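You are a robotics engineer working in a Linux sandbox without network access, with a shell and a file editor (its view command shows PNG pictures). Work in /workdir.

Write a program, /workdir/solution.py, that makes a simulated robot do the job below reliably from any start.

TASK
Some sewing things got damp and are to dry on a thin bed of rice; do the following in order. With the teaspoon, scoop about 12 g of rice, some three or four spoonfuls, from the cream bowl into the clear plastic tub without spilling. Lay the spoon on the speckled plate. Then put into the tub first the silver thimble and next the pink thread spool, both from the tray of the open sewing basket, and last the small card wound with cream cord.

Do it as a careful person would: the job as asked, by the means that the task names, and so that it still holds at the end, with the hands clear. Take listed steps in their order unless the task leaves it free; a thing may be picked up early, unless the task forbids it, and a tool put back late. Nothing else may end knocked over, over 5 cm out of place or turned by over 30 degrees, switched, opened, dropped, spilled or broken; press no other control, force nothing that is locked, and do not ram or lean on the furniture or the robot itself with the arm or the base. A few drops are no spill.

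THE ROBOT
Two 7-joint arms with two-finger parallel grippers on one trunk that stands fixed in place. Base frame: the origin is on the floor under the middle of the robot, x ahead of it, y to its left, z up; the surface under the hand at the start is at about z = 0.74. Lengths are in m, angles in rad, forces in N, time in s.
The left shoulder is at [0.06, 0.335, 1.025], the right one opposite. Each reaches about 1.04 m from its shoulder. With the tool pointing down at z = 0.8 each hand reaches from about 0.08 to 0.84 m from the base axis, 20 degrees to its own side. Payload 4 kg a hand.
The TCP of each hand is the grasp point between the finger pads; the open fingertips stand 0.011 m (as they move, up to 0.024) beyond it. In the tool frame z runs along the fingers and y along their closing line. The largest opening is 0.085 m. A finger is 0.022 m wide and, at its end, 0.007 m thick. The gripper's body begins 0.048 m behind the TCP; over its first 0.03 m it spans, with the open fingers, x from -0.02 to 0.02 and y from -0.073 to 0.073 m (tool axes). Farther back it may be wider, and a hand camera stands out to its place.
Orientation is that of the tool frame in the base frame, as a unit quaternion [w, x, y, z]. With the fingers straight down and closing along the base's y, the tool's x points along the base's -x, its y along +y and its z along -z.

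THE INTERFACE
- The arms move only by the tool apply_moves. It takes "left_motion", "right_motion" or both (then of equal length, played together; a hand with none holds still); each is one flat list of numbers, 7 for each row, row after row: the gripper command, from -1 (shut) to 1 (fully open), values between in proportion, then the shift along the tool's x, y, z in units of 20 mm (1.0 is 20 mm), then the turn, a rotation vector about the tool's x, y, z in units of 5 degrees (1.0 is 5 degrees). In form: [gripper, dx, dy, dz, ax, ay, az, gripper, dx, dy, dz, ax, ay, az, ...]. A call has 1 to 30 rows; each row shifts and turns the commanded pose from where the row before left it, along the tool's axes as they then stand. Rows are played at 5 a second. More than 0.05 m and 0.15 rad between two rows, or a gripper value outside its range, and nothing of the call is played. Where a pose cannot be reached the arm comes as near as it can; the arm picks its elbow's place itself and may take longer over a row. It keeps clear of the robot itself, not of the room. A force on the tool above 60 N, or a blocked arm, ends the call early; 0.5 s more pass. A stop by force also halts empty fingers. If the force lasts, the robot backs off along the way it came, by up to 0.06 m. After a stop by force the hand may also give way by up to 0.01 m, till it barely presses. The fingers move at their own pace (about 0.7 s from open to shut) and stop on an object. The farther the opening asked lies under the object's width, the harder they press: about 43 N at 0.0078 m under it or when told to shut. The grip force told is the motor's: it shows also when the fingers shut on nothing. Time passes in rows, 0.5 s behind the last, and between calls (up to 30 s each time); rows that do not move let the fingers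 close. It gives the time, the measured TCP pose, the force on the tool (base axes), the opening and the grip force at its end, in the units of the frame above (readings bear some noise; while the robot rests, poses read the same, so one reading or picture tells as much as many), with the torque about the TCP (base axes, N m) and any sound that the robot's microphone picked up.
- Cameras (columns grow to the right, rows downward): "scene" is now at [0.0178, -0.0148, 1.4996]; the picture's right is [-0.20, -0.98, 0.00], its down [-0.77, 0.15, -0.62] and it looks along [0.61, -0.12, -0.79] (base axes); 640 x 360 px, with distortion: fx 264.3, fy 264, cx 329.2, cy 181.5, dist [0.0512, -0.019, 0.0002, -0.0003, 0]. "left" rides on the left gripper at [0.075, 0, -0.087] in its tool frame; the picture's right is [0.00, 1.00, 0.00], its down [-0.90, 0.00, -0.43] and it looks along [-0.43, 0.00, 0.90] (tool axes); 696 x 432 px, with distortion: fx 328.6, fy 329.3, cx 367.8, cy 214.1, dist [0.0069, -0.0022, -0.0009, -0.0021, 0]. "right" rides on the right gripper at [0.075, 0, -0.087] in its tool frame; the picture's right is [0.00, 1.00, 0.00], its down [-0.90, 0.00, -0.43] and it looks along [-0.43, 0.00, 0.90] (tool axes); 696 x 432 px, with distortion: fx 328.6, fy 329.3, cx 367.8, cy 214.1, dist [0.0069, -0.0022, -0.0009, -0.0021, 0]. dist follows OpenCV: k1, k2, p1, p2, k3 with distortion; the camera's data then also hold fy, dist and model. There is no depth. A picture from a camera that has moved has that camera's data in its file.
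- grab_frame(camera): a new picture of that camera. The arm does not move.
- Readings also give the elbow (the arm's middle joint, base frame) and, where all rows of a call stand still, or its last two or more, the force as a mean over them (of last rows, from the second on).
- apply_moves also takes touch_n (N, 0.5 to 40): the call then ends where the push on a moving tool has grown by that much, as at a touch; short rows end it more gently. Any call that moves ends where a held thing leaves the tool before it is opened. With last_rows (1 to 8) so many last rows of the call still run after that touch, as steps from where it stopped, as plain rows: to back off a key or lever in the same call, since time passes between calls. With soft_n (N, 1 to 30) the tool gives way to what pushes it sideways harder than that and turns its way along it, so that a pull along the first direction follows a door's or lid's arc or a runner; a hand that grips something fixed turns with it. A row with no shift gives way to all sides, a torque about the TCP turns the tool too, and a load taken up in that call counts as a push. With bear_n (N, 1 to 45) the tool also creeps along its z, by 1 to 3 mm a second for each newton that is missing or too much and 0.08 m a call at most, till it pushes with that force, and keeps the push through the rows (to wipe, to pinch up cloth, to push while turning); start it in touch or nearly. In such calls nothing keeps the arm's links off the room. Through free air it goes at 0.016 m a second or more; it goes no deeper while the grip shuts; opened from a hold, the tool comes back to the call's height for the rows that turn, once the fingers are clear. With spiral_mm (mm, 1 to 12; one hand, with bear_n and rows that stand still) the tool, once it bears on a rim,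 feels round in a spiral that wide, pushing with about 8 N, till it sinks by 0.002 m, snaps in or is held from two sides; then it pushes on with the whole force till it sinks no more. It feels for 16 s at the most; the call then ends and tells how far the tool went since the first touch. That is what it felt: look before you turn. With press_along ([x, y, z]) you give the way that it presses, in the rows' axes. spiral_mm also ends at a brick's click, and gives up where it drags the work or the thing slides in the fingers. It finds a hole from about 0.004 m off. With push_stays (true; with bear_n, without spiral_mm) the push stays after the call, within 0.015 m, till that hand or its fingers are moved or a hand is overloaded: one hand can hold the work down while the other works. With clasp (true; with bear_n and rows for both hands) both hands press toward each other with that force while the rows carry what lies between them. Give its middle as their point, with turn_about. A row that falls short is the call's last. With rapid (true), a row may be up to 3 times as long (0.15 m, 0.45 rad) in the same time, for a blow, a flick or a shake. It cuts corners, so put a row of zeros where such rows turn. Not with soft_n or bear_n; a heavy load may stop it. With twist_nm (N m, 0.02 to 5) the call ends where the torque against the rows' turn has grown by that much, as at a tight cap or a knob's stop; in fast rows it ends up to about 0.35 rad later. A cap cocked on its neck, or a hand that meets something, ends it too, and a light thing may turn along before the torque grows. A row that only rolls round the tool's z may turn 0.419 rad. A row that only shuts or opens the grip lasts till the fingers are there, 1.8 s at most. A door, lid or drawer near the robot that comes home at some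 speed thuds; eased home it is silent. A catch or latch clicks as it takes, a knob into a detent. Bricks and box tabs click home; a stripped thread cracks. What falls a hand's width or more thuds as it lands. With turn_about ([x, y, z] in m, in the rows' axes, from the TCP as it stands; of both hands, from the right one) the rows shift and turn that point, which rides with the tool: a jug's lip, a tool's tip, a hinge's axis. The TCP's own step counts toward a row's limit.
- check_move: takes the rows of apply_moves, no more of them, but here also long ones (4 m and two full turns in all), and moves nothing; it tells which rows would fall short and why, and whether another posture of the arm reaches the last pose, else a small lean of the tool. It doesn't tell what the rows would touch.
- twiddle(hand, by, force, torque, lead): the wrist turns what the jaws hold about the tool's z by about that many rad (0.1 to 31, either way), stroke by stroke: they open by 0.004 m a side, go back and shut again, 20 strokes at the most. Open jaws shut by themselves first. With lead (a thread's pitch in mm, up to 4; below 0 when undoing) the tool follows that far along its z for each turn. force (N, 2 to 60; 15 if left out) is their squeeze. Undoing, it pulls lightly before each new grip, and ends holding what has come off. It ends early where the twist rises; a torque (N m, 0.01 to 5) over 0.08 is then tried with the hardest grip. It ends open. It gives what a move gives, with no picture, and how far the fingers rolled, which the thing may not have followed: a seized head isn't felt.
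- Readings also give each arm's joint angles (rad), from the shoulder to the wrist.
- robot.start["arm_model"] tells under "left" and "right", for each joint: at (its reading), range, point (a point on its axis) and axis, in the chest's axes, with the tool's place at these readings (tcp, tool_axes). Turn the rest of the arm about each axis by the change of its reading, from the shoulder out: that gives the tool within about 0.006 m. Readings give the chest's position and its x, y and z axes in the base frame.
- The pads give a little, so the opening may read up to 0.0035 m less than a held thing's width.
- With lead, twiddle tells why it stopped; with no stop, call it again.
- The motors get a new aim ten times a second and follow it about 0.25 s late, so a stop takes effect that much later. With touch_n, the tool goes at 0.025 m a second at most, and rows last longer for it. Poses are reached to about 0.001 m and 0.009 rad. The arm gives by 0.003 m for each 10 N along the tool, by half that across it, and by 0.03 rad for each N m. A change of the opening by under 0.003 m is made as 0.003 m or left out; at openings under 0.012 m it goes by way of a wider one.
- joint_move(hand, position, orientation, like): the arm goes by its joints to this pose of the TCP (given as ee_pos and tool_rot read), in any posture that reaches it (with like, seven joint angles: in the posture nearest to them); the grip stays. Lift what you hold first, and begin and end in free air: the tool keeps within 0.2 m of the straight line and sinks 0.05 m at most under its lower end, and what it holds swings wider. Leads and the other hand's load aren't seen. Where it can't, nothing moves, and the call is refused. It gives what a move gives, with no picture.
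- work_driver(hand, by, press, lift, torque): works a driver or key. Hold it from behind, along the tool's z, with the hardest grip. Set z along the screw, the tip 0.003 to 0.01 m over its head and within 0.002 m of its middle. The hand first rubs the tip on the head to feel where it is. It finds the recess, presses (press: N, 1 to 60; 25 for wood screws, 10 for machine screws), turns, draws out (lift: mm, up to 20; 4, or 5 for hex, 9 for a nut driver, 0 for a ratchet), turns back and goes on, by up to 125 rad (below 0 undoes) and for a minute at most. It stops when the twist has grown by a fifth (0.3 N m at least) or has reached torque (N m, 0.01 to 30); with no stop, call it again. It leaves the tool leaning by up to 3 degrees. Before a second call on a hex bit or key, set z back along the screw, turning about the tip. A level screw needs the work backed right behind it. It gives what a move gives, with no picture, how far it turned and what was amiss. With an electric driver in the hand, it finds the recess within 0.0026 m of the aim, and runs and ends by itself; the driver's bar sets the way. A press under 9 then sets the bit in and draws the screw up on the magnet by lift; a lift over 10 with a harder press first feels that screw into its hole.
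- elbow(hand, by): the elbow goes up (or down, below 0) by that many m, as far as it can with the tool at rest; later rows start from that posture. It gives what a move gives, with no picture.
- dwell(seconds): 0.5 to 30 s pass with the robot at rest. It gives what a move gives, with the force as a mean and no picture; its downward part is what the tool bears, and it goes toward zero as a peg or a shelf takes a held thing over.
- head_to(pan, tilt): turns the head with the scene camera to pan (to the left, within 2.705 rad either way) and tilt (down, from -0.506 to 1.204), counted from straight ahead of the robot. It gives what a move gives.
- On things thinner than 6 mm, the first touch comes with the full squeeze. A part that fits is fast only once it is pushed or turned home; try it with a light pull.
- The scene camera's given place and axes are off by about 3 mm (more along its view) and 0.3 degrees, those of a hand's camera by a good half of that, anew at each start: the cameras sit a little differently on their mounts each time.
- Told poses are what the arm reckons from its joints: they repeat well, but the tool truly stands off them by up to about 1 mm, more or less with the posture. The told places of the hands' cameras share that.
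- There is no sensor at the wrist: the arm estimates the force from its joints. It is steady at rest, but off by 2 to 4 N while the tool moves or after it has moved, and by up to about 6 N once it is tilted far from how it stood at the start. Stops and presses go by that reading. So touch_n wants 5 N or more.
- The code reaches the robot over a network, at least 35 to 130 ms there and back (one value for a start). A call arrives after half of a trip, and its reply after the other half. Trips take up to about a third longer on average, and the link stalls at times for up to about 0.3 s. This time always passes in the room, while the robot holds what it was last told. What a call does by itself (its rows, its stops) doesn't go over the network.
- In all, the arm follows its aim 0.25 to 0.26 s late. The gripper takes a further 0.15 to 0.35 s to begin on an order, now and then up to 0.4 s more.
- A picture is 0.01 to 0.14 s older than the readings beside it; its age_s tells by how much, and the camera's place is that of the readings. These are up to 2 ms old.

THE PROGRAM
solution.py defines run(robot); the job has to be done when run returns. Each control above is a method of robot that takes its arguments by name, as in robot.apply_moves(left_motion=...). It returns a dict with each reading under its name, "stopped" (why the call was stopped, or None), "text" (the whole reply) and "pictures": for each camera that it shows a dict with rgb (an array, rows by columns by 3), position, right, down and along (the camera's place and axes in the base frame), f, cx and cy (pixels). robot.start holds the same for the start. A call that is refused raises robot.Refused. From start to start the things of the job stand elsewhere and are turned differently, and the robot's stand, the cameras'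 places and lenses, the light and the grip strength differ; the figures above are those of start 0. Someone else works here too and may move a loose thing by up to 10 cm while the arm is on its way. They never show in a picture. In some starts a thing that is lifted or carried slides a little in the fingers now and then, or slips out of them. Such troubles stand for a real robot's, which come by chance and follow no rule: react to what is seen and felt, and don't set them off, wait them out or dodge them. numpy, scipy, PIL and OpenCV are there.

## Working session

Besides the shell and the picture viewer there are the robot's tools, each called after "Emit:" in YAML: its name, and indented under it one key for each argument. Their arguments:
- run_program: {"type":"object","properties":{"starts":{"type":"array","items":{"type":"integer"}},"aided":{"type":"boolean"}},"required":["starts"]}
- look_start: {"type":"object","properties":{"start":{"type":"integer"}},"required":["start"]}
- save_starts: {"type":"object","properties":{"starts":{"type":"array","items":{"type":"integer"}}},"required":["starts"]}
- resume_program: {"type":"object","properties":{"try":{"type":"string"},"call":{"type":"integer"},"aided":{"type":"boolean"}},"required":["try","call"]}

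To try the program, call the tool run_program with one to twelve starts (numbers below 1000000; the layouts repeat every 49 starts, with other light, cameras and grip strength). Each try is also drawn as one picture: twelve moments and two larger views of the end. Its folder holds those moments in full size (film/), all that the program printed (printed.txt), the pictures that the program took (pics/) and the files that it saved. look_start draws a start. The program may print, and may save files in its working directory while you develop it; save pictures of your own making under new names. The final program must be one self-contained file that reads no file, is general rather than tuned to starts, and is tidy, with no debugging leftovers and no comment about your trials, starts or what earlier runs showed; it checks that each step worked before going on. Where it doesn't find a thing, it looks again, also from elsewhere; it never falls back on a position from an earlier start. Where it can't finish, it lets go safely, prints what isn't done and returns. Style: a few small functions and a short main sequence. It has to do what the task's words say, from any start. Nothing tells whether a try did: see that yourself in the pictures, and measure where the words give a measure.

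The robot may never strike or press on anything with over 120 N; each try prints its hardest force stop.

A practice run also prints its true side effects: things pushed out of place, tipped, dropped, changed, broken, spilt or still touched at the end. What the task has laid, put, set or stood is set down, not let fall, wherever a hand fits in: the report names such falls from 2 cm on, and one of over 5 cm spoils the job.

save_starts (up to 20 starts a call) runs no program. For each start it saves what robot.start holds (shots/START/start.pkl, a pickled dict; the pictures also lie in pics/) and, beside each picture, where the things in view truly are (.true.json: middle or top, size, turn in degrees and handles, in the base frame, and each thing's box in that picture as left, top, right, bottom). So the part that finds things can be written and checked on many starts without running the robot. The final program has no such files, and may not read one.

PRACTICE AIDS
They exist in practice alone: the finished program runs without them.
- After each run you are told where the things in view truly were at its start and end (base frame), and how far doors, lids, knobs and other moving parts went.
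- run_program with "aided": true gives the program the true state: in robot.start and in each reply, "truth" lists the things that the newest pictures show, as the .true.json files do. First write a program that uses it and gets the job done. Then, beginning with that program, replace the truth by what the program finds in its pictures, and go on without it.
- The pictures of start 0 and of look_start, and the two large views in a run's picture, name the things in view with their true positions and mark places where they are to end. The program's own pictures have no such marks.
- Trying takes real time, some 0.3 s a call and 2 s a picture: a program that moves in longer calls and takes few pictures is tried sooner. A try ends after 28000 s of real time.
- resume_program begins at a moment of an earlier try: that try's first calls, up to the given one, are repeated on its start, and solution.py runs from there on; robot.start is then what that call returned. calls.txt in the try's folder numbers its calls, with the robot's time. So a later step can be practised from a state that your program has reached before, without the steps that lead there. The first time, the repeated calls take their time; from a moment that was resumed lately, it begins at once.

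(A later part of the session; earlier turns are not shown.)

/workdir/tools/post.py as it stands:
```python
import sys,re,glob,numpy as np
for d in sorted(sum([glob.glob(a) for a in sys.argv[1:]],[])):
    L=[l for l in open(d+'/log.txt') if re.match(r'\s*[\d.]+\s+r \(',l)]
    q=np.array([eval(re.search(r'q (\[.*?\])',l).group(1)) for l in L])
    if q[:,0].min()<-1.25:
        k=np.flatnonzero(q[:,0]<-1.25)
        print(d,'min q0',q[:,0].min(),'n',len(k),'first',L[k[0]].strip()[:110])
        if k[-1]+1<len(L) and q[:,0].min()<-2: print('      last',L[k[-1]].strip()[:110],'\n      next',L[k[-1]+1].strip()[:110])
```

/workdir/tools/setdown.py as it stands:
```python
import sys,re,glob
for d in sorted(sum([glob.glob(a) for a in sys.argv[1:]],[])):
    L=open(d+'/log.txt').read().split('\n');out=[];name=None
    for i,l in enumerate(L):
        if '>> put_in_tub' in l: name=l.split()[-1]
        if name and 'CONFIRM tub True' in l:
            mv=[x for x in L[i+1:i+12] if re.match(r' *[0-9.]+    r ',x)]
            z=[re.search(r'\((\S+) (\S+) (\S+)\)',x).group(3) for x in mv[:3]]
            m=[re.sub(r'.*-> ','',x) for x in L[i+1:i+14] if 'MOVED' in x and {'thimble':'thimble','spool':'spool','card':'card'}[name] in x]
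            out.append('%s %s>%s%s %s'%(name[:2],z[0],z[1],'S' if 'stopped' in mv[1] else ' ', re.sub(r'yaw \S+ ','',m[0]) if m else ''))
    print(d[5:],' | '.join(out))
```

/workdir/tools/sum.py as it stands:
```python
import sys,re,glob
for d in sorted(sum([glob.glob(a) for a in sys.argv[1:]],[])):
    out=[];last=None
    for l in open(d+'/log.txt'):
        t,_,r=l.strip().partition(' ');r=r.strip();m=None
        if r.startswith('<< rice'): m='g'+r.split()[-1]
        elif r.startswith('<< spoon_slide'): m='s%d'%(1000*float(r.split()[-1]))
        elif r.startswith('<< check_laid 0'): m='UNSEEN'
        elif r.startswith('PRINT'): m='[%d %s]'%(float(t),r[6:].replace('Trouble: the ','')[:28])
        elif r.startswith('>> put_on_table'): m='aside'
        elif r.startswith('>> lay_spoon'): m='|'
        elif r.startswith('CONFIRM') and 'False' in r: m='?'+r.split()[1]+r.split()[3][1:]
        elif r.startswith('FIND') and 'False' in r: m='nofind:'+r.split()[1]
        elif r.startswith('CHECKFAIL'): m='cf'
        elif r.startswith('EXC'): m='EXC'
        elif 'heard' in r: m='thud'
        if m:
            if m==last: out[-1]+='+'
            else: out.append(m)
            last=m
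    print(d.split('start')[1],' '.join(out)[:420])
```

```bash
cd /workdir && python tools/sum.py 'runs/036*'; python tools/setdown.py 'runs/036*'; python tools/post.py 'runs/036*'
```

```text
58 g4.7 s2 g7.9 s3 g11.2 | aside+
60 aside g4.7 s9 g7.9 s3 g11.8 | aside+
61 g4.4 s4 g7.5 s1 g11.7 | ?thimble0.05 ?thimble0.03 aside+ [385 Trouble: something is in the] [402 Trouble: something is in the] [419 Trouble: something is in the]
62 ?spoon0.06 aside g4.5 s2 g7.9 s3 g11.5 | ?thimble.08 aside+
63 g4.3 s2 g7.0 s2 g10.9 | aside [297 spool was missed.] aside
64 [88 spoon was missed.] aside g5.2 s3 ?bowl.33 nofind:bowl ?bowl.39 g8.7 s4 g11.4 | aside+
65 [81 spoon slipped out.] g4.3 s4 g4.7 s15 aside g7.6 s8 g8.9 s16 aside g10.2 s2 g11.7 | aside+
66 g4.7 s3 g7.5 s11 g9.9 s17 aside [213 spoon was missed.] g9.0 aside g9.8 s20 aside+ g11.3 | aside [376 spoon slipped out.] | nofind:spoon+++++ [439 spoon is not to be seen.] | nofind:spoon+++++ [510 spoon is not to be seen.] | nofind:spoon s10 aside++ [757 right hand has no room.] [765 right hand has no room.] [771 right hand has no room.] [804 right arm was held up.] [806 right arm was held up.] [809 right arm was he
67 aside g5.0 s2 g8.4 s3 g12.4 | aside+
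68 aside g3.9 s3 g7.4 s3 g10.0 s4 g10.3 s3 g11.4 | cf nofind:spoon [301 The spoon was set down, but ] aside+
70 g4.4 s6 g8.0 s6 g13.0 | cf aside+
71 [85 spoon slipped out.] g0.0 s9 aside g0.0 s16 aside g3.5 s15 aside g6.3 s20 aside g9.8 s7 aside g11.3 | nofind:spoon [480 The spoon was set down, but ] aside+
036_start58 th 850>806  (748 -143 757) tilt 16 | sp 859>814  (791 -139 761) tilt 1 | ca 849>804  (771 -192 763) tilt 1
036_start60 th 849>803  (748 -139 758) tilt 15 | sp 860>814  (793 -139 761) tilt 10 | ca 848>804  (770 -189 764) tilt 3
036_start61 th 850>805  (795 -141 758) tilt 27 | sp 860>813  (837 -139 761) tilt 7 | ca 848>807   | ca 849>806   | ca 849>806   | ca 848>803  (811 -193 764) tilt 4
036_start62 th 849>805  (748 -93 758) tilt 7 | sp 860>816  (785 -90 761) tilt 7 | ca 848>805  (765 -144 764) tilt 8
036_start63 th 849>806  (748 -144 757) tilt 1 | sp 859>813  (786 -140 762) tilt 2 | ca 849>804  (764 -195 763) tilt 177
036_start64 th 850>805  (689 -92 757) tilt 2 | sp 859>814  (735 -90 762) tilt 3 | ca 848>804  (720 -143 762) tilt 4
036_start65 th 849>805  (747 -146 757) tilt 15 | sp 859>816  (789 -145 762) tilt 4 | ca 848>804  (767 -199 763) tilt 8
036_start66 th 851>805  (798 -141 758) tilt 10 | sp 860>817  (841 -152 761) tilt 7 | ca 848>817   | ca 848>816  
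036_start67 th 851>806  (696 -137 758) tilt 8 | sp 860>815  (734 -134 761) tilt 10 | ca 848>803  (711 -189 764) tilt 3
036_start68 th 850>804  (746 -144 757) tilt 4 | sp 862>815  (790 -139 761) tilt 10 | ca 847>804  (767 -190 765) tilt 7
036_start70 th 849>806  (747 -143 758) tilt 9 | sp 860>816  (790 -138 762) tilt 11 | ca 848>805  (765 -193 763) tilt 4
036_start71 th 849>805  (698 -89 757) tilt 18 | sp 860>816  (739 -87 761) tilt 8 | ca 847>803  (718 -138 763) tilt 3
runs/036_start66 min q0 -2.0 n 47 first 197.4    r (344 -421 870) yaw 75 gap 0.022 elb (61 -625 1325) q [-1.5, 0.8, -1.3, 2.1, 0.4, 0.8, 1.3]
```

```bash
cd /workdir && awk '$1>175' runs/036_start66/log.txt | grep -v "^ *[0-9.]*    [lr] " | grep -v "CONFIRM bowl\|FIND spoon False" | cut -c1-110 | head -130
```

```text
 181.7 INHAND 29 spoon off (-15 1 -3) tilt 28 vs 25
 181.7 CONFIRM tub True 0.96 (0 0) 0
 181.7 << rice mm2 3145 g 9.9
 181.7 << spoon_slide (-15 0 -9) 0.0175
 181.7 >> put_on_table
 194.7 >> pick spoon
 195.8 >> look_for spoon
 197.4 MOVED teaspoon (847 -128 859) -> (420 -366 747) yaw 60.0 tilt 5
 200.7 FIND spoon True 0.54 (0 0) 0 cpu 4
 206.5 CONFIRM spoon True 0.42 (-1 -2) 0
 213.2 TROUBLE pick the spoon was missed
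 213.2 PRINT Trouble: the spoon was missed.
 217.2 MOVED teaspoon (420 -366 747) -> (453 -414 747) yaw 82.0 tilt 13
 217.2 CONFIRM tub True 0.98 (0 -1) 0
 217.2 << rice mm2 2855 g 9.0
 217.2 >> pick spoon
 218.1 >> look_for spoon
 225.6 FIND spoon True 0.46 (-1 -2) 2 cpu 4
 231.6 CONFIRM spoon True 0.43 (-1 0) 0
 237.6 >> put_on_table
 245.9 >> pick spoon
 248.7 MOVED teaspoon (453 -414 747) -> (411 -350 747) yaw 58.0 tilt 13
 248.7 CONFIRM spoon True 0.58 (-0 -1) 0
 254.4 >> scoop
 257.2 INHAND 40 spoon off (1 -1 1) tilt 15 vs 0
 274.3 >> pour tub
 278.9 INHAND 41 spoon off (0 -4 2) tilt 87 vs 0
 278.9 CONFIRM tub True 0.93 (-1 -1) 0
 289.5 INHAND 42 spoon off (-0 -3 2) tilt 111 vs 25
 289.5 CONFIRM tub True 0.97 (0 -1) 0
 289.5 << rice mm2 3098 g 9.8
 289.5 << spoon_slide (0 1 -20) 0.02
 289.5 >> put_on_table
 300.6 >> pick spoon
 301.9 >> look_for spoon
 303.5 MOVED teaspoon (874 -198 866) -> (419 -358 747) yaw 39.0 tilt 18
 306.9 FIND spoon True 0.43 (-0 1) 0 cpu 5
 314.3 CONFIRM spoon True 0.64 (-1 -0) -2
 320.2 >> put_on_table
 329.1 >> pick spoon
 331.9 MOVED teaspoon (419 -358 747) -> (410 -349 747) yaw 63.0 tilt 18
 331.9 CONFIRM spoon True 0.48 (0 -1) -2
 337.7 >> scoop
 340.3 INHAND 48 spoon off (1 0 -0) tilt 18 vs 0
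 357.2 >> pour tub
 361.6 INHAND 49 spoon off (0 0 -1) tilt 21 vs 0
 361.6 CONFIRM tub True 0.94 (-1 -1) 0
 371.9 INHAND 50 spoon off (-2 13 5) tilt 104 vs 25
 371.9 CONFIRM tub True 0.75 (0 0) 0
 371.9 << rice mm2 3582 g 11.3
 371.9 >> lay_spoon
 371.9 >> put_on_table
 376.7 PRINT Trouble: the spoon slipped out.
 376.7 >> lay_spoon
 376.7 >> pick spoon
 378.1 >> look_for spoon
 379.7 MOVED teaspoon (858 -193 861) -> (312 -390 862) yaw 85.0 tilt 146
 381.3 MOVED teaspoon (312 -390 862) -> (387 -363 860) yaw 85.0 tilt 146
 383.0 MOVED teaspoon (387 -363 860) -> (438 -425 862) yaw 86.0 tilt 145
 390.2 MOVED teaspoon (438 -425 862) -> (311 -392 941) yaw 86.0 tilt 145
 391.9 MOVED teaspoon (311 -392 941) -> (387 -365 941) yaw 86.0 tilt 146
 393.6 MOVED teaspoon (387 -365 941) -> (436 -426 940) yaw 86.0 tilt 146
 401.4 MOVED teaspoon (436 -426 940) -> (532 -392 941) yaw 87.0 tilt 145
 403.1 MOVED teaspoon (532 -392 941) -> (606 -366 940) yaw 86.0 tilt 146
 404.9 MOVED teaspoon (606 -366 940) -> (657 -427 940) yaw 86.0 tilt 146
 413.6 MOVED teaspoon (657 -427 940) -> (326 -197 940) yaw 100.0 tilt 145
 415.2 MOVED teaspoon (326 -197 940) -> (392 -152 940) yaw 101.0 tilt 146
 416.9 MOVED teaspoon (392 -152 940) -> (457 -198 940) yaw 100.0 tilt 145
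 425.1 MOVED teaspoon (457 -198 940) -> (212 -419 939) yaw 102.0 tilt 146
 426.8 MOVED teaspoon (212 -419 939) -> (276 -374 938) yaw 102.0 tilt 145
 428.4 MOVED teaspoon (276 -374 938) -> (342 -419 939) yaw 103.0 tilt 146
 436.4 MOVED teaspoon (342 -419 939) -> (327 -641 939) yaw 102.0 tilt 146
 438.1 MOVED teaspoon (327 -641 939) -> (392 -596 938) yaw 103.0 tilt 146
 439.7 MOVED teaspoon (392 -596 938) -> (456 -641 937) yaw 103.0 tilt 146
 439.7 TROUBLE pick the spoon is not to be seen
 439.7 PRINT Trouble: the spoon is not to be seen.
 439.7 >> lay_spoon
 439.7 >> pick spoon
 446.1 >> look_for spoon
 448.9 MOVED teaspoon (456 -641 937) -> (326 -423 858) yaw 104.0 tilt 146
 450.5 MOVED teaspoon (326 -423 858) -> (392 -377 856) yaw 104.0 tilt 146
 452.2 MOVED teaspoon (392 -377 856) -> (456 -423 858) yaw 105.0 tilt 146
 459.4 MOVED teaspoon (456 -423 858) -> (326 -422 937) yaw 107.0 tilt 147
 461.0 MOVED teaspoon (326 -422 937) -> (391 -379 936) yaw 107.0 tilt 147
 462.7 MOVED teaspoon (391 -379 936) -> (455 -423 936) yaw 107.0 tilt 147
 470.8 MOVED teaspoon (455 -423 936) -> (545 -423 936) yaw 108.0 tilt 147
 472.6 MOVED teaspoon (545 -423 936) -> (611 -378 937) yaw 109.0 tilt 147
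 474.2 MOVED teaspoon (611 -378 937) -> (675 -423 936) yaw 109.0 tilt 147
 484.0 MOVED teaspoon (675 -423 936) -> (325 -203 938) yaw 109.0 tilt 146
 485.7 MOVED teaspoon (325 -203 938) -> (391 -158 936) yaw 108.0 tilt 146
 487.4 MOVED teaspoon (391 -158 936) -> (456 -205 937) yaw 108.0 tilt 146
 495.9 MOVED teaspoon (456 -205 937) -> (211 -424 935) yaw 106.0 tilt 146
 497.6 MOVED teaspoon (211 -424 935) -> (278 -381 936) yaw 106.0 tilt 146
 499.3 MOVED teaspoon (278 -381 936) -> (343 -425 935) yaw 106.0 tilt 146
 507.3 MOVED teaspoon (343 -425 935) -> (328 -648 935) yaw 103.0 tilt 146
 509.1 MOVED teaspoon (328 -648 935) -> (395 -602 934) yaw 101.0 tilt 146
 510.8 MOVED teaspoon (395 -602 934) -> (459 -648 935) yaw 99.0 tilt 145
 510.8 TROUBLE pick the spoon is not to be seen
 510.8 PRINT Trouble: the spoon is not to be seen.
 510.8 >> lay_spoon
 510.8 >> pick spoon
 516.4 >> look_for spoon
 519.0 MOVED teaspoon (459 -648 935) -> (329 -429 856) yaw 95.0 tilt 146
 520.7 MOVED teaspoon (329 -429 856) -> (394 -383 854) yaw 94.0 tilt 146
 522.4 MOVED teaspoon (394 -383 854) -> (458 -430 854) yaw 93.0 tilt 146
 528.7 MOVED teaspoon (458 -430 854) -> (374 -458 748) yaw 130.0 tilt 176
 532.0 << spoon_slide (1 -1 -10) 0.0101
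 532.0 FIND spoon True 0.41 upturned spoon (-1 -1 5) y130/130.0 tilt 176 cpu 6
 540.8 CONFIRM spoon True 0.46 upturned spoon (-1 1 5) y130/130.0 tilt 176
 546.8 >> turn_over
 593.3 >> put_on_table
 607.8 >> pick spoon
 608.9 >> look_for spoon
 610.7 MOVED teaspoon (374 -458 748) -> (411 -352 747) yaw 60.0 tilt 5
 614.1 FIND spoon True 0.53 (0 -0) 0 cpu 4
 619.9 CONFIRM spoon True 0.40 (-1 0) -2
 628.4 INHAND 98 spoon off (-3 0 -1) tilt 5 vs 0
 628.4 CONFIRM plate True 0.79 (-2 -1)
 636.1 MOVED teaspoon (543 -558 863) -> (544 -559 755) yaw 60.0 tilt 5
 636.1 >> put_in_tub thimble
 639.3 >> pick thimble
 640.5 >> look_for thimble
 645.9 FIND thimble True 0.25 (0 3) cpu 0
 650.3 CONFIRM thimble True 0.46 (-0 1)
 655.7 >> put_on_table
 675.5 >> pick thimble
 680.5 MOVED thimble (775 375 820) -> (450 89 750) yaw 103.0 tilt 0
 680.5 CONFIRM thimble True 0.52 (-1 0)
 691.0 INHAND 105 thimble off (-0 0 1) tilt 1 vs 0
 691.0 CONFIRM tub True 0.96 (-1 0) 0
```

```bash
cd /workdir; ls; wc -l dev/p*.py; cat dev/p1_geom.py dev/p2_vision.py
```

```text
__pycache__
dev
dev_bak1
pics
runs
shots
solution.py
start0
tools
view
   83 dev/p1_geom.py
  141 dev/p2_vision.py
  108 dev/p3_shapes.py
  161 dev/p4_room.py
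  134 dev/p5_arm.py
  368 dev/p6_steps.py
  995 total
import contextlib
import itertools

import cv2
import numpy as np
from scipy.spatial import KDTree
from scipy.spatial.transform import Rotation

TABLE = 0.74
SHOULDERS = {"left": (0.06, 0.335, 1.025), "right": (0.06, -0.335, 1.025)}
POSTURES = {"left": [-0.5, -0.3, -0.3, 2.0, -0.2, 1.0, 0.3], "right": [-0.2, 0.1, -0.8, 1.7, -0.3, 1.1, 1.2]}
LEAST_YAW = {"left": 150.0, "right": -115.0}    # where the last joint's range begins
ARM_SPAN = 0.722                                # shoulder to wrist, elbow still a little bent
HAND_LENGTH = 0.31                              # wrist to TCP
LENS = np.array([0.075, 0.0, -0.087])           # hand camera in the tool frame
DETOURS = [(size * np.cos(a), size * np.sin(a), 0) for size in (0.07, 0.14, 0.22) for a in np.arange(8) * np.pi / 4]


class Trouble(Exception):
    """A step did not work out."""


class NoRoom(Trouble):
    """None of the ways to do a step is clear and in reach."""


# ---------------------------------------------------------------- poses (4 x 4, angles in degrees)

def frame(point=(0, 0, 0), yaw=0.0, pitch=0.0, roll=0.0):
    pose = np.eye(4)
    pose[:3, :3] = Rotation.from_euler("ZYX", [yaw, pitch, roll], degrees=True).as_matrix()
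    pose[:3, 3] = point
    return pose


def hand(point, yaw, lean=0.0):
    """Fingers down, camera side towards yaw, fingers leaning to that side by lean."""
    return frame(point, yaw, -lean, 180.0)


def apply(pose, points):
    return np.asarray(points, float) @ pose[:3, :3].T + pose[:3, 3]


def inverse(pose):
    return np.linalg.inv(pose)


def raised(pose, height):
    return frame((0, 0, height)) @ pose


def pinned(pose, own_point, place):
    """The pose shifted so that its own_point lies at place."""
    return frame(np.asarray(place) - apply(pose, own_point)) @ pose


def heading(pose):
    return np.degrees(np.arctan2(pose[1, 0], pose[0, 0]))


def wrap(angle, least=-180.0):
    return (angle - least) % 360.0 + least


def turn_between(a, b):
    return Rotation.from_matrix(a[:3, :3].T @ b[:3, :3]).as_rotvec()


def gap_between(a, b):
    return np.linalg.norm(a[:3, 3] - b[:3, 3])


def blend(a, b, part):
    pose = np.eye(4)
    pose[:3, :3] = a[:3, :3] @ Rotation.from_rotvec(part * turn_between(a, b)).as_matrix()
    pose[:3, 3] = a[:3, 3] + part * (b[:3, 3] - a[:3, 3])
    return pose


def tip_depth(opening):
    """How far the fingertips stand beyond the TCP."""
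    return np.sqrt(0.0575 ** 2 - (opening / 2 - 0.0055) ** 2) - 0.0335


# ---------------------------------------------------------------- pictures

def project(picture, points):
    rays = (points - picture["position"]) @ np.array([picture[k] for k in ("right", "down", "along")]).T
    x, y = np.moveaxis(rays[..., :2] / np.maximum(rays[..., 2:], 1e-3), -1, 0).clip(-1.6, 1.6)
    k1, k2, p1, p2, _ = picture["dist"]
    r = x * x + y * y
    gain = 1 + r * (k1 + r * k2)
    u = picture["cx"] + picture["f"] * (x * gain + 2 * p1 * x * y + p2 * (r + 2 * x * x))
    v = picture["cy"] + picture["fy"] * (y * gain + 2 * p2 * x * y + p1 * (r + 2 * y * y))
    return np.stack([u, v], -1).astype(np.float32)


def prepared(picture, pose, opening):
    """The picture with its log brightness and a mask that leaves out the fingers."""
    picture = {key: np.array(value) for key, value in picture.items()}
    rgb = picture["rgb"].astype(np.float32)
    free = np.ones(rgb.shape[:2], np.float32)
    inner, tip = opening / 2 - 0.002, tip_depth(opening)
    pad = [(x, y, z) for x in (-0.012, 0.013) for y in (inner, inner + 0.013) for z in (tip + 0.002, tip - 0.04)]
    links = [(x, y, z) for x in (-0.02, 0.021) for y, z in
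             ((inner, tip - 0.04), (inner + 0.032, tip - 0.046), (0.073, -0.075), (0.0, -0.075))]
    for part, side in itertools.product((pad, links), (1, -1)):
        corners = project(picture, apply(pose, np.array(part) * (1, side, 1)))
        cv2.fillConvexPoly(free, cv2.convexHull(corners.astype(np.int32)), 0)
    return dict(picture, rgb=rgb, free=free, light=np.log(rgb @ np.float32([0.2, 0.3, 0.5]) + 15))


def lattice(origin, count, cell, height=0.0):
    """A square of points in the plane of origin, x along the rows and y along the columns."""
    x, y = np.mgrid[-count:count + 1, -count:count + 1] * cell
    return apply(origin, np.stack([x, y, np.full_like(x, height)], -1))


def sample(picture, layer, points):
    return cv2.remap(picture[layer], project(picture, points), None, cv2.INTER_LINEAR)


def edge_field(pictures, points, faint):
    """Layers over all pictures: rise of light (2), edge of either sign (2), edge strength, seen at all."""
    total = np.zeros((6, *points.shape[:2]), np.float32)
    for picture in pictures:
        free = cv2.erode(sample(picture, "free", points), np.ones((5, 5)))
        gx, gy = np.gradient(cv2.GaussianBlur(sample(picture, "light", points), (0, 0), 0.8))
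        gx, gy = (gx, gy) / np.sqrt(gx * gx + gy * gy + faint * faint)
        total += free * np.array([gx, gy, gx * gx - gy * gy, 2 * gx * gy, gx * gx + gy * gy, free])
    return total / np.maximum(total[5], 1)


def turned_marks(marks, yaw, cell):
    """The cells that the marks fall on at that yaw, and what they ask of the edge field's layers."""
    normal, (light, edge, calm) = marks[:, 3] + np.radians(yaw), marks[:, 4:].T
    wanted = [light * np.cos(normal), light * np.sin(normal), edge * np.cos(2 * normal), edge * np.sin(2 * normal), -calm]
    return np.round(apply(frame(yaw=yaw), marks[:, :3])[:, :2] / cell).astype(int), np.array(wanted)


def score_maps(pictures, shape, guess, steps, yaws, cell, layer):
    """For each yaw, the fit at each cell within steps of guess; heights are taken in steps of layer."""
    size = int(np.linalg.norm(shape["marks"][:, :2], axis=1).max() / cell) + 2
    levels = np.round(shape["marks"][:, 2] / layer)
    scores = np.zeros((len(yaws), 2 * steps + 1, 2 * steps + 1), np.float32)
    for marks in (shape["marks"][levels == level] for level in set(levels)):
        field = edge_field(pictures, lattice(guess, steps + size, cell, marks[:, 2].mean()), shape["faint"])
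        for score, yaw in zip(scores, yaws):
            cells, wanted = turned_marks(marks, yaw, cell)
            for k in np.flatnonzero(wanted.any(1)):
                stencil = np.zeros((2 * size + 1, 2 * size + 1), np.float32)
                np.add.at(stencil, tuple(cells.T + size), wanted[k])
                score += cv2.matchTemplate(field[k], stencil, cv2.TM_CCORR)
    return scores


def peaks(pictures, shape, guess, reach, yaws, cell, layer, count):
    """The poses in the plane of guess at which the shape fits best."""
    steps = int(reach / cell)
    scores = score_maps(pictures, shape, guess, steps, yaws, cell, layer)
    for _ in range(count):
        turn, row, column = np.unravel_index(scores.argmax(), scores.shape)
        yield guess @ frame(((row - steps) * cell, (column - steps) * cell, 0), yaws[turn])
        scores[np.abs(wrap(yaws - yaws[turn])) < 50, max(row - 7, 0):row + 8, max(column - 7, 0):column + 8] = -np.inf


def quality(pictures, shape, pose, in_view):
    """How well the worse half of the shape's outline is borne out; 0 if too little of it is in view."""
    marks, cell = shape["marks"], shape["cell"]
    cells, wanted = turned_marks(marks, 0, cell)
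    size, levels = np.abs(cells).max() + 3, np.round(marks[:, 2] / 0.003) * 0.003
    values = np.zeros((6, len(marks)))
    for z in set(levels):
        field = edge_field(pictures, lattice(pose, size, cell, z), shape["faint"])
        values[:, levels == z] = field[(slice(None), *(cells[levels == z].T + size))]
    weights = np.abs(marks[:, 4:6]).sum(1)
    fits, outline = (values[:5] * wanted).sum(0), (weights > 0) & (values[5] > 0.5)
    if outline.sum() < in_view * (weights > 0).sum():
        return 0.0
    parts = np.sort([part.mean() for part in np.array_split(fits[outline] / weights[outline], 12)])
    return float(parts[:6].mean() + fits[weights == 0].sum() / weights.sum())


def refine(pictures, shape, guess, reach=0.005, in_view=0.8):
    """(quality, pose) of the shape close to guess."""
    yaws = np.linspace(-6, 6, 9) if shape["period"] else np.zeros(1)
    pose = next(peaks(pictures, shape, guess, reach, yaws, shape["cell"], 0.006, 1))
    return quality(pictures, shape, pose, in_view), pose


def search(pictures, shape, guess, reach, count=10):
    """Likely (quality, pose) of the shape within reach of guess, the best first."""
    rough = peaks(pictures, shape, guess, reach, np.arange(0, shape["period"] or 1, 6.0), 2 * shape["cell"], 0.014, count)
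    return sorted((refine(pictures, shape, pose) for pose in rough), key=lambda found: -found[0])


def colour(picture, points):
    """Log red, green and blue at those of the points that are in view."""
    return np.log(sample(picture, "rgb", points[None])[sample(picture, "free", points[None]) > 0.99] + 5)


def relief(first, second, cell=0.0014):
    """Points on the edges of whatever stands on the table, from two pictures taken side by side."""
    base = second["position"] - first["position"]
    points = lattice(frame((*first["position"][:2], TABLE), np.degrees(np.arctan2(base[1], base[0])) - 90), 340, cell)
    views = [(np.log(sample(p, "rgb", points) / 15 + 1) * 85).astype(np.uint8) for p in (first, second)]
    free = [cv2.erode(sample(p, "free", points), np.ones((9, 9))) > 0.99 for p in (first, second)]
    shift = cv2.StereoSGBM_create(-20, 80, 7, 1200, 7200, 1, 31, 20, 200, 1, cv2.STEREO_SGBM_MODE_HH).compute(*views) / 16
    rows, columns = np.indices(shift.shape)
    edges = cv2.blur(np.abs(cv2.Sobel(cv2.GaussianBlur(views[0], (0, 0), 1), cv2.CV_32F, 1, 0)), (5, 5)).max(2)
    sure = (shift > 1) & (edges > 12) & free[0] & free[1][rows, (columns - shift.clip(0)).astype(int)]
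    part = shift[sure] * cell / (shift[sure] * cell + np.linalg.norm(base))
    return points[sure] + part[:, None] * (first["position"] - points[sure])


def clutter(pictures):
    """Columns of points that fill what the pairs of pictures show standing on the table."""
    points = np.concatenate([relief(*pair) for pair in zip(pictures[::2], pictures[1::2])])
    _, cube, counts = np.unique(np.round(points / 0.01), axis=0, return_inverse=True, return_counts=True)
    tops = np.transpose([np.bincount(cube, column) / counts for column in points.T])[counts >= 15]
    tops = tops[tops[:, 2] > TABLE + 0.015]
    tops = tops[KDTree(tops).query_ball_point(tops, 0.03, return_length=True) >= 8]
    return np.array([(x, y, z) for x, y, top in tops for z in np.arange(top, TABLE, -0.02)]).reshape(-1, 3)
```

```bash
cd /workdir; cat dev/p3_shapes.py dev/p4_room.py
```

```text
# ---------------------------------------------------------------- what the things look like

def ring(radius, z, half=(0.0, 0.0)):
    """A circle, or with half a rectangle with corners of that radius, counter-clockwise."""
    a = np.radians(np.arange(2.5, 365, 5))
    unit = np.c_[np.cos(a), np.sin(a)]
    return np.c_[radius * unit + np.sign(unit) * half, np.full(len(a), z)]


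def marks(line, light=0.0, edge=0.0, calm=0.0, shift=0.0):
    """Marks along a line (shifted to its right), weighted for: lighter on its left, any edge, no edge."""
    line = np.asarray(line, float)
    run = np.r_[0, np.cumsum(np.linalg.norm(np.diff(line, axis=0), axis=1))]
    points = np.transpose([np.interp(np.arange(0.0005, run[-1], 0.001), run, column) for column in line.T])
    dx, dy, _ = np.gradient(points, axis=0).T
    normal = np.arctan2(dx, -dy)
    points[:, :2] -= shift * np.c_[np.cos(normal), np.sin(normal)]
    return np.c_[points, normal, np.full((len(points), 3), (light, edge, calm))]


def stripe(line, width, light=0.0, edge=0.0):
    return np.r_[marks(line, light, edge, shift=width / 2), marks(line, -light, edge, shift=-width / 2)]


def shape(cell, faint, least, period, *parts, seat=frame()):
    """Grid size, edge strength that counts as faint, least quality, yaw after which it looks the same, frame for grasping."""
    return dict(cell=cell, faint=faint, least=least, period=period, marks=np.concatenate(parts), seat=seat)


def flat_spoon(outline, least):
    return shape(0.001, 0.05, least, 360, marks(outline[:9], edge=0.6), marks(outline[8:-8], edge=1.3), marks(outline[-9:], edge=0.6),
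                 marks(outline, calm=0.5, shift=0.008), marks([(-0.082, -0.005, 0.005), (-0.082, 0.005, 0.005)], calm=6))


def leaning_spoon(pitch, sunk, least):
    attitude = pinned(frame(pitch=pitch), TIP if pitch > 0 else SPOON_SIDE[0], (0, 0, -sunk))
    return shape(0.001, 0.05, least, 360, marks(apply(attitude, SPOON_OUTLINE), edge=1), seat=attitude @ frame((0, 0, -0.006)))


def lying(outline, least):
    return shape(0.0008, 0.04, least, 180, marks(outline, light=1), marks(outline, calm=0.5, shift=0.007), seat=frame((0, 0, -0.005)))


def wall(foot, rim, height, half=(0.0, 0.0)):
    """Points on a round or rounded wall whose radius goes from foot to rim."""
    rings = np.linspace((foot, 0.0), (rim, height), int(height / 0.015) + 2)
    return np.concatenate([marks(ring(radius, z, half))[::6, :3] for radius, z in rings])


def sheet(corner, *sides):
    a, b = [np.linspace((0, 0, 0), side, int(np.linalg.norm(side) / 0.01) + 2) for side in sides]
    return (corner + a[:, None] + b).reshape(-1, 3)


# The spoon's right edge from the handle's end to the tip, as it lies on a table.
SPOON_SIDE = np.array([(-70, 0, 1.5), (-69, -3, 1.5), (-65, -4.4, 1), (-56, -4.4, 1), (-40, -3.8, 3), (-20, -3.1, 7),
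                       (0, -2.4, 10), (18, -2.2, 12), (25, -3.5, 11), (29, -8.5, 11), (34, -12, 11), (40, -14, 11),
                       (46, -14.4, 11), (53, -13.2, 11), (60, -10.6, 11), (66, -6.8, 11), (69, -3.5, 11),
                       (70, 0, 11)]) / 1000
SPOON_OUTLINE = np.r_[SPOON_SIDE, SPOON_SIDE[-2::-1] * (1, -1, 1)]
TIP = SPOON_SIDE[-1]
UPTURNED = frame((0, 0, 0.0135), 0, 3, 180)
IN_BOWL = {f"spoon at {pitch} in the bowl": leaning_spoon(pitch, sunk, 0.15) for pitch, sunk in ((-22, 0), (20, 0), (27, 0), (38, 0.012))}
IN_TUB = {f"spoon at {pitch} in the tub": leaning_spoon(pitch, 0, 0.25) for pitch in (20, 27)}

SHAPES = {
    "bowl": shape(0.0015, 0.06, 0.45, 0, marks(ring(0.075, 0.067), light=1)),
    "plate": shape(0.002, 0.06, 0.4, 0, marks(ring(0.108, 0.025), light=1)),
    "tub": shape(0.0012, 0.05, 0.3, 180, marks(ring(0.011, 0.05, (0.034, 0.054)), light=1)),
    "glass": shape(0.0012, 0.02, 0.11, 0, marks(ring(0.0432, 0.148), light=0.5, edge=0.5), marks(ring(0.028, 0.008), edge=0.7)),
    "tray": shape(0.001, 0.04, 0.28, 360, marks(ring(0.002, 0.026, (0.131, 0.088)), light=0.5),
                  stripe(ring(0.005, 0.026, (0.117, 0.0755)), 0.0033, edge=0.5),
                  stripe([(0, -0.08, 0.026), (0, 0.08, 0.026)], 0.0037, edge=1),
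                  stripe([(-0.12, 0, 0.026), (0, 0, 0.026)], 0.0037, edge=1),
                  *[marks([(0.01, y, 0.026), (0.11, y, 0.026)], calm=2.5) for y in (-0.002, 0.002)]),
    "spoon": flat_spoon(SPOON_OUTLINE, 0.23),
    "upturned spoon": flat_spoon(apply(UPTURNED, SPOON_OUTLINE[::-1]), 0.255),
    "laid spoon": shape(0.0015, 0.15, 0.15, 360, marks(SPOON_OUTLINE, light=-1)),
    "card": shape(0.001, 0.06, 0.2, 180, marks(ring(0.005, 0.016, (0.0245, 0.025)), light=1),
                  *[stripe([(x, -0.02, 0.028), (x, 0.02, 0.028)], 0.0035, -0.4) for x in np.arange(-2.5, 3) * 0.0086]),
    "spool": shape(0.0006, 0.03, 0.5, 0, marks(ring(0.0145, 0.03), light=1), marks(ring(0.0035, 0.03), light=-3)),
    "thimble": shape(0.0008, 0.02, 0.21, 0, marks(ring(0.0062, 0.021), edge=1), marks(ring(0.0094, 0.0), edge=0.5)[::3],
                     marks(ring(0.0025, 0.021), calm=0.5)),
    "lying thimble": lying(ring(0.004, 0.008, (0.0068, 0.0038)), 0.25),
    "lying spool": lying(ring(0.001, 0.0145, (0.012, 0.014)), 0.4),
    **IN_BOWL, **IN_TUB,
}

# How a thing can look once it has fallen, in general and in certain vessels.
FALLEN = {"spoon": ["spoon", "upturned spoon"], "thimble": ["thimble", "lying thimble"], "spool": ["spool", "lying spool"],
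          "card": ["card"], ("spoon", "plate"): ["laid spoon"], ("spoon", "bowl"): IN_BOWL, ("spoon", "tub"): IN_TUB}

VESSELS = {"tray": (0.0, 0.125), "bowl": (0.03, 0.055), "tub": (0.006, 0.055), "plate": (0.011, 0.06)}   # floor: height, radius
BODIES = {
    "bowl": wall(0.06, 0.076, 0.068),
    "plate": wall(0.08, 0.108, 0.026),
    "tub": wall(0.005, 0.011, 0.05, (0.034, 0.054)),
    "glass": wall(0.032, 0.043, 0.148),
    "tray": np.r_[wall(0.003, 0.003, 0.026, (0.117, 0.0755)), wall(0.002, 0.002, 0.088, (0.133, 0.092)) - (0, 0, 0.07),
                  sheet((0, -0.08, 0), (0, 0.16, 0), (0, 0, 0.026)), sheet((-0.12, 0, 0), (0.12, 0, 0), (0, 0, 0.026)),
                  sheet((-0.135, 0.095, 0.019), (0.27, 0, 0), (0, 0.058, 0.179))],
    "spoon": marks(SPOON_OUTLINE)[::10, :3],
    "card": wall(0.005, 0.005, 0.028, (0.03, 0.025)),
    "spool": wall(0.0145, 0.0145, 0.03),
    "thimble": wall(0.0095, 0.0065, 0.021),
}


# ---------------------------------------------------------------- where the things are

def is_pink(pictures, pose):
    """Whether the spool's thread, seen from the side, is pink against its white end."""
    tints = []
    for picture in pictures:
        x, y, z = picture["position"] - pose[:3, 3]
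        side = [(0.0125 * np.cos(a), 0.0125 * np.sin(a), height)
                for a in np.arctan2(y, x) + np.linspace(-0.5, 0.5, 7) for height in (0.006, 0.009, 0.012, 0.015)]
        thread, end = colour(picture, pose[:3, 3] + side), colour(picture, apply(pose, ring(0.009, 0.03)))
        if np.hypot(x, y) > 0.25 * z and len(thread) and len(end):
            tints.append((np.median(thread, 0) - np.median(end, 0)) @ (1, -2, 1))
    return bool(tints) and np.median(tints) > 0.04


def is_short(pictures, pose):
    """Whether the light streak along the spoon's handle ends where a spoon does, unlike that of a cord."""
    lengths = [0]
    for picture in pictures:
        points = lattice(pose, 130, 0.001, 0.005)
        light, free = sample(picture, "light", points), sample(picture, "free", points) > 0.99
        handle = np.s_[70:150, 125:136]
        if free[handle].mean() > 0.7:
            streaks = cv2.connectedComponents(np.uint8(free & (light > np.median(light[free]) + 0.85)))[1]
            cells = np.argwhere(np.isin(streaks, streaks[handle]) & (streaks > 0))
            lengths.append(np.linalg.norm(np.ptp(cells, 0)) if len(cells) else 0)
    return np.median(lengths[1:] or lengths) < 150


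def bowl_shift(pictures, place, cell=0.0004):
    """From where the spoon's bowl would be with the spoon at place, to where it is."""
    outline = marks(SPOON_OUTLINE[6:-6] - (0, 0, TIP[2]), edge=1)
    place, wanted, fits = place @ frame((0, 0, TIP[2])), turned_marks(outline, 0, cell)[1], 0
    shifts = np.mgrid[-30:31, -4:5, -20:21].reshape(3, -1).T / 1000
    for picture in pictures:
        field, eye = edge_field([picture], lattice(place, 300, cell), 0.05), apply(inverse(place), picture["position"])
        rays = outline[:, :3] + shifts[:, None] - eye
        cells = np.float32((eye[:2] - rays[..., :2] * eye[2] / rays[..., 2:]) / cell + 300)[..., ::-1]
        fits += sum(cv2.remap(field[k], cells, None, cv2.INTER_LINEAR) @ wanted[k] for k in (2, 3))
    return shifts[fits.argmax()]


def holds_up(look, pictures, pose):
    """Tells a thing from others of much the same outline."""
    if look in FALLEN["spoon"]:
        return is_short(pictures, pose) and (look == "spoon" or bowl_shift(pictures, pose)[2] < -0.0055)
    return look != "spool" or is_pink(pictures, pose)


def sureness(look, fit, pose):
    """Over 1 if the fit is good enough. The thimble mirrors a pale vessel, so it is fainter there than on the table."""
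    return fit / SHAPES[look]["least"] * (2 if look == "thimble" and pose[2, 3] > TABLE + 0.003 else 1)


def rice_cover(picture, tub):
    """Which square millimetres of the tub's floor are covered with rice: grains are lighter than it, their gaps darker."""
    inside = np.hypot(*(np.abs(np.mgrid[-32:33, -52:53]) - [[[21]], [[41]]]).clip(0)) < 11
    light = sample(picture, "light", lattice(tub, 52, 0.001, 0.004)[20:-20])
    rough = cv2.blur(np.abs(cv2.Laplacian(light, -1)), (7, 7))
    light -= np.median(light[inside & (rough <= np.percentile(rough[inside], 15))])
    grains = inside & ((light > max(0.4 * np.percentile(light[inside], 97), 0.06)) | (light < -0.08))
    return inside & (cv2.morphologyEx(np.uint8(grains), cv2.MORPH_CLOSE, np.ones((3, 3))) > 0)


class Room:
    """What is known of the table: the places of the things, and the clutter besides them."""

    def __init__(self):
        self.places, self.clutter, self.overview = {}, np.zeros((0, 3)), []
        self.lost = set()       # things whose place is only where to start looking
        self.looks = {name: name for name in BODIES}                # the shape each was last seen in; None after a mishap
        self.extent = np.array([(1, 1, TABLE), (0, -1, TABLE)])     # of all that was seen to stand on the table
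        self.doubts, self.spoonfuls = [], 0

    def settle(self, name, pose):
        """Notes the thing's place; what stands there is no clutter."""
        self.places[name] = pose
        self.lost.discard(name)
        body, points = apply(pose, BODIES[name])[:, :2], self.clutter
        self.extent[:, :2] = np.minimum(self.extent[0, :2], body.min(0)), np.maximum(self.extent[1, :2], body.max(0))
        if name == "tray":
            own = KDTree(body).query(points[:, :2])[0] < 0.015
            own |= (np.abs(apply(inverse(pose), points)) < (0.12, 0.08, 0.015)).all(1)
        else:
            own = np.linalg.norm(points[:, :2] - pose[:2, 3], axis=1) < np.linalg.norm(body - pose[:2, 3], axis=1).max() + 0.015
        self.clutter = points[~own]

    def lose(self, name, near):
        self.places[name], self.looks[name] = frame(near), None
        self.lost.add(name)

    def doubt(self, name):
        """The thing could not be taken where it seemed to be."""
        self.doubts.append(self.places[name])
        self.lose(name, self.places[name][:3, 3])

    def possible(self, pose, vessel):
        """Whether a thing can be there: on the table, not under a vessel, and not where grasps have failed twice."""
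        under = [np.linalg.norm((self.places[other] - pose)[:2, 3]) < VESSELS[other][1] for other in set(VESSELS) & set(self.places)]
        return 0.2 < pose[0, 3] < 0.9 and (vessel or not any(under)) and sum(gap_between(pose, old) < 0.012 for old in self.doubts) < 2

    def confirm(self, name, picture):
        """Whether the thing is about where it was; notes its exact place."""
        shape = SHAPES[self.looks[name]]
        fit, pose = refine([picture], shape, self.places[name] @ inverse(shape["seat"]), 0.008, in_view=0.4)
        sure = sureness(self.looks[name], fit, pose) > 1
        if sure:
            self.settle(name, pose @ shape["seat"])
        return sure

    def find(self, name, pictures, guess, reach, vessel=None):
        """Whether the thing is within reach of guess; notes its place and its look."""
        looks = [name] if self.looks[name] == name else FALLEN.get((name, vessel), FALLEN[name])
        found = [(sureness(look, fit, pose), look, pose) for look in looks for fit, pose in search(pictures, SHAPES[look], frame(guess), reach)]
        for sure, look, pose in sorted(found, key=lambda each: -each[0]):
            place = pose @ frame(yaw=180 * (SHAPES[look]["period"] == 180 and heading(pose) > 90)) @ SHAPES[look]["seat"]
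            if sure > 1 and self.possible(place, vessel or name in VESSELS) and holds_up(look, pictures, pose):
                self.looks[name] = look
                self.settle(name, place)
                return True
        return False

    def cloud(self, *ignored):
        known = set(self.places) - self.lost - set(ignored)
        return np.concatenate([self.clutter, *(apply(self.places[name], BODIES[name]) for name in known)])

    def free_places(self, name, near, yaws):
        """Poses for the thing on bare table, the roomiest and those nearest to near first."""
        points = lattice(frame((0.55, -0.15, TABLE)), 250, 0.002)
        fields = np.array([edge_field([picture], points, 0.1)[4:] for picture in self.overview])
        busy, seen = sum(cv2.blur(edges, (7, 7)) > 0.17 for edges in fields[:, 0]), fields[:, 1].sum(0)
        bare = (seen > 0.5) & (busy <= seen / 2) & ((points > self.extent[0]) & (points < self.extent[1]))[..., :2].all(2)
        room = cv2.distanceTransform(np.pad(bare, 1).astype(np.uint8), cv2.DIST_L2, 5)[1:-1, 1:-1] * 0.002
        spots = points[::10, ::10][room[::10, ::10] > 0.03]
        space = KDTree(self.cloud(name)[:, :2]).query(spots[:, :2])[0]
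        merit = np.minimum(space, 0.145 if name == "spoon" else 0.11) - 0.2 * np.linalg.norm(spots[:, :2] - near[:2], axis=1)
        for place in (frame(spot, yaw) for spot in spots[np.argsort(-merit)] for yaw in yaws):
            cells = np.round((apply(place, BODIES[name]) - points[0, 0])[:, :2] / 0.002).astype(int).clip(0, 500)
            if room[tuple(cells.T)].min() > 0.025:
                yield place


def hand_boxes(opening, load):
    """Boxes (low corner, high corner) round the hand's half with positive y and what it holds."""
    inner, tip = opening / 2, tip_depth(opening)
    finger = [(-0.011, inner, tip - 0.05, 0.011, inner + out, tip - back)
              for out, back in ((0.008, 0), (0.014, 0.024), (0.02, 0.031), (0.026, 0.038))]
    rest = [(-0.02, 0, -0.11, 0.02, inner + 0.032, tip - 0.045), (-0.02, 0, -0.105, 0.02, 0.064 + inner / 4, -0.06),
            (-0.038, 0, -0.14, 0.038, 0.045, -0.065), (0, 0, -0.14, 0.094, 0.02, -0.083), (-0.05, 0, -0.36, 0.075, 0.05, -0.14)]
    return np.r_[finger, rest, np.c_[load, load][load[:, 1] >= 0]]


def clearance(pose, boxes, cloud, most=0.03):
    """The distance between the hand at that pose and the cloud."""
    points = apply(inverse(pose), cloud)
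    points[:, 1] = np.abs(points[:, 1])
    near = points[((points > boxes[:, :3].min(0) - most) & (points < boxes[:, 3:].max(0) + most)).all(1), None]
    outside = np.maximum(boxes[:, :3] - near, near - boxes[:, 3:]).clip(0)
    return np.sqrt((outside ** 2).sum(2).min(initial=most ** 2))
```

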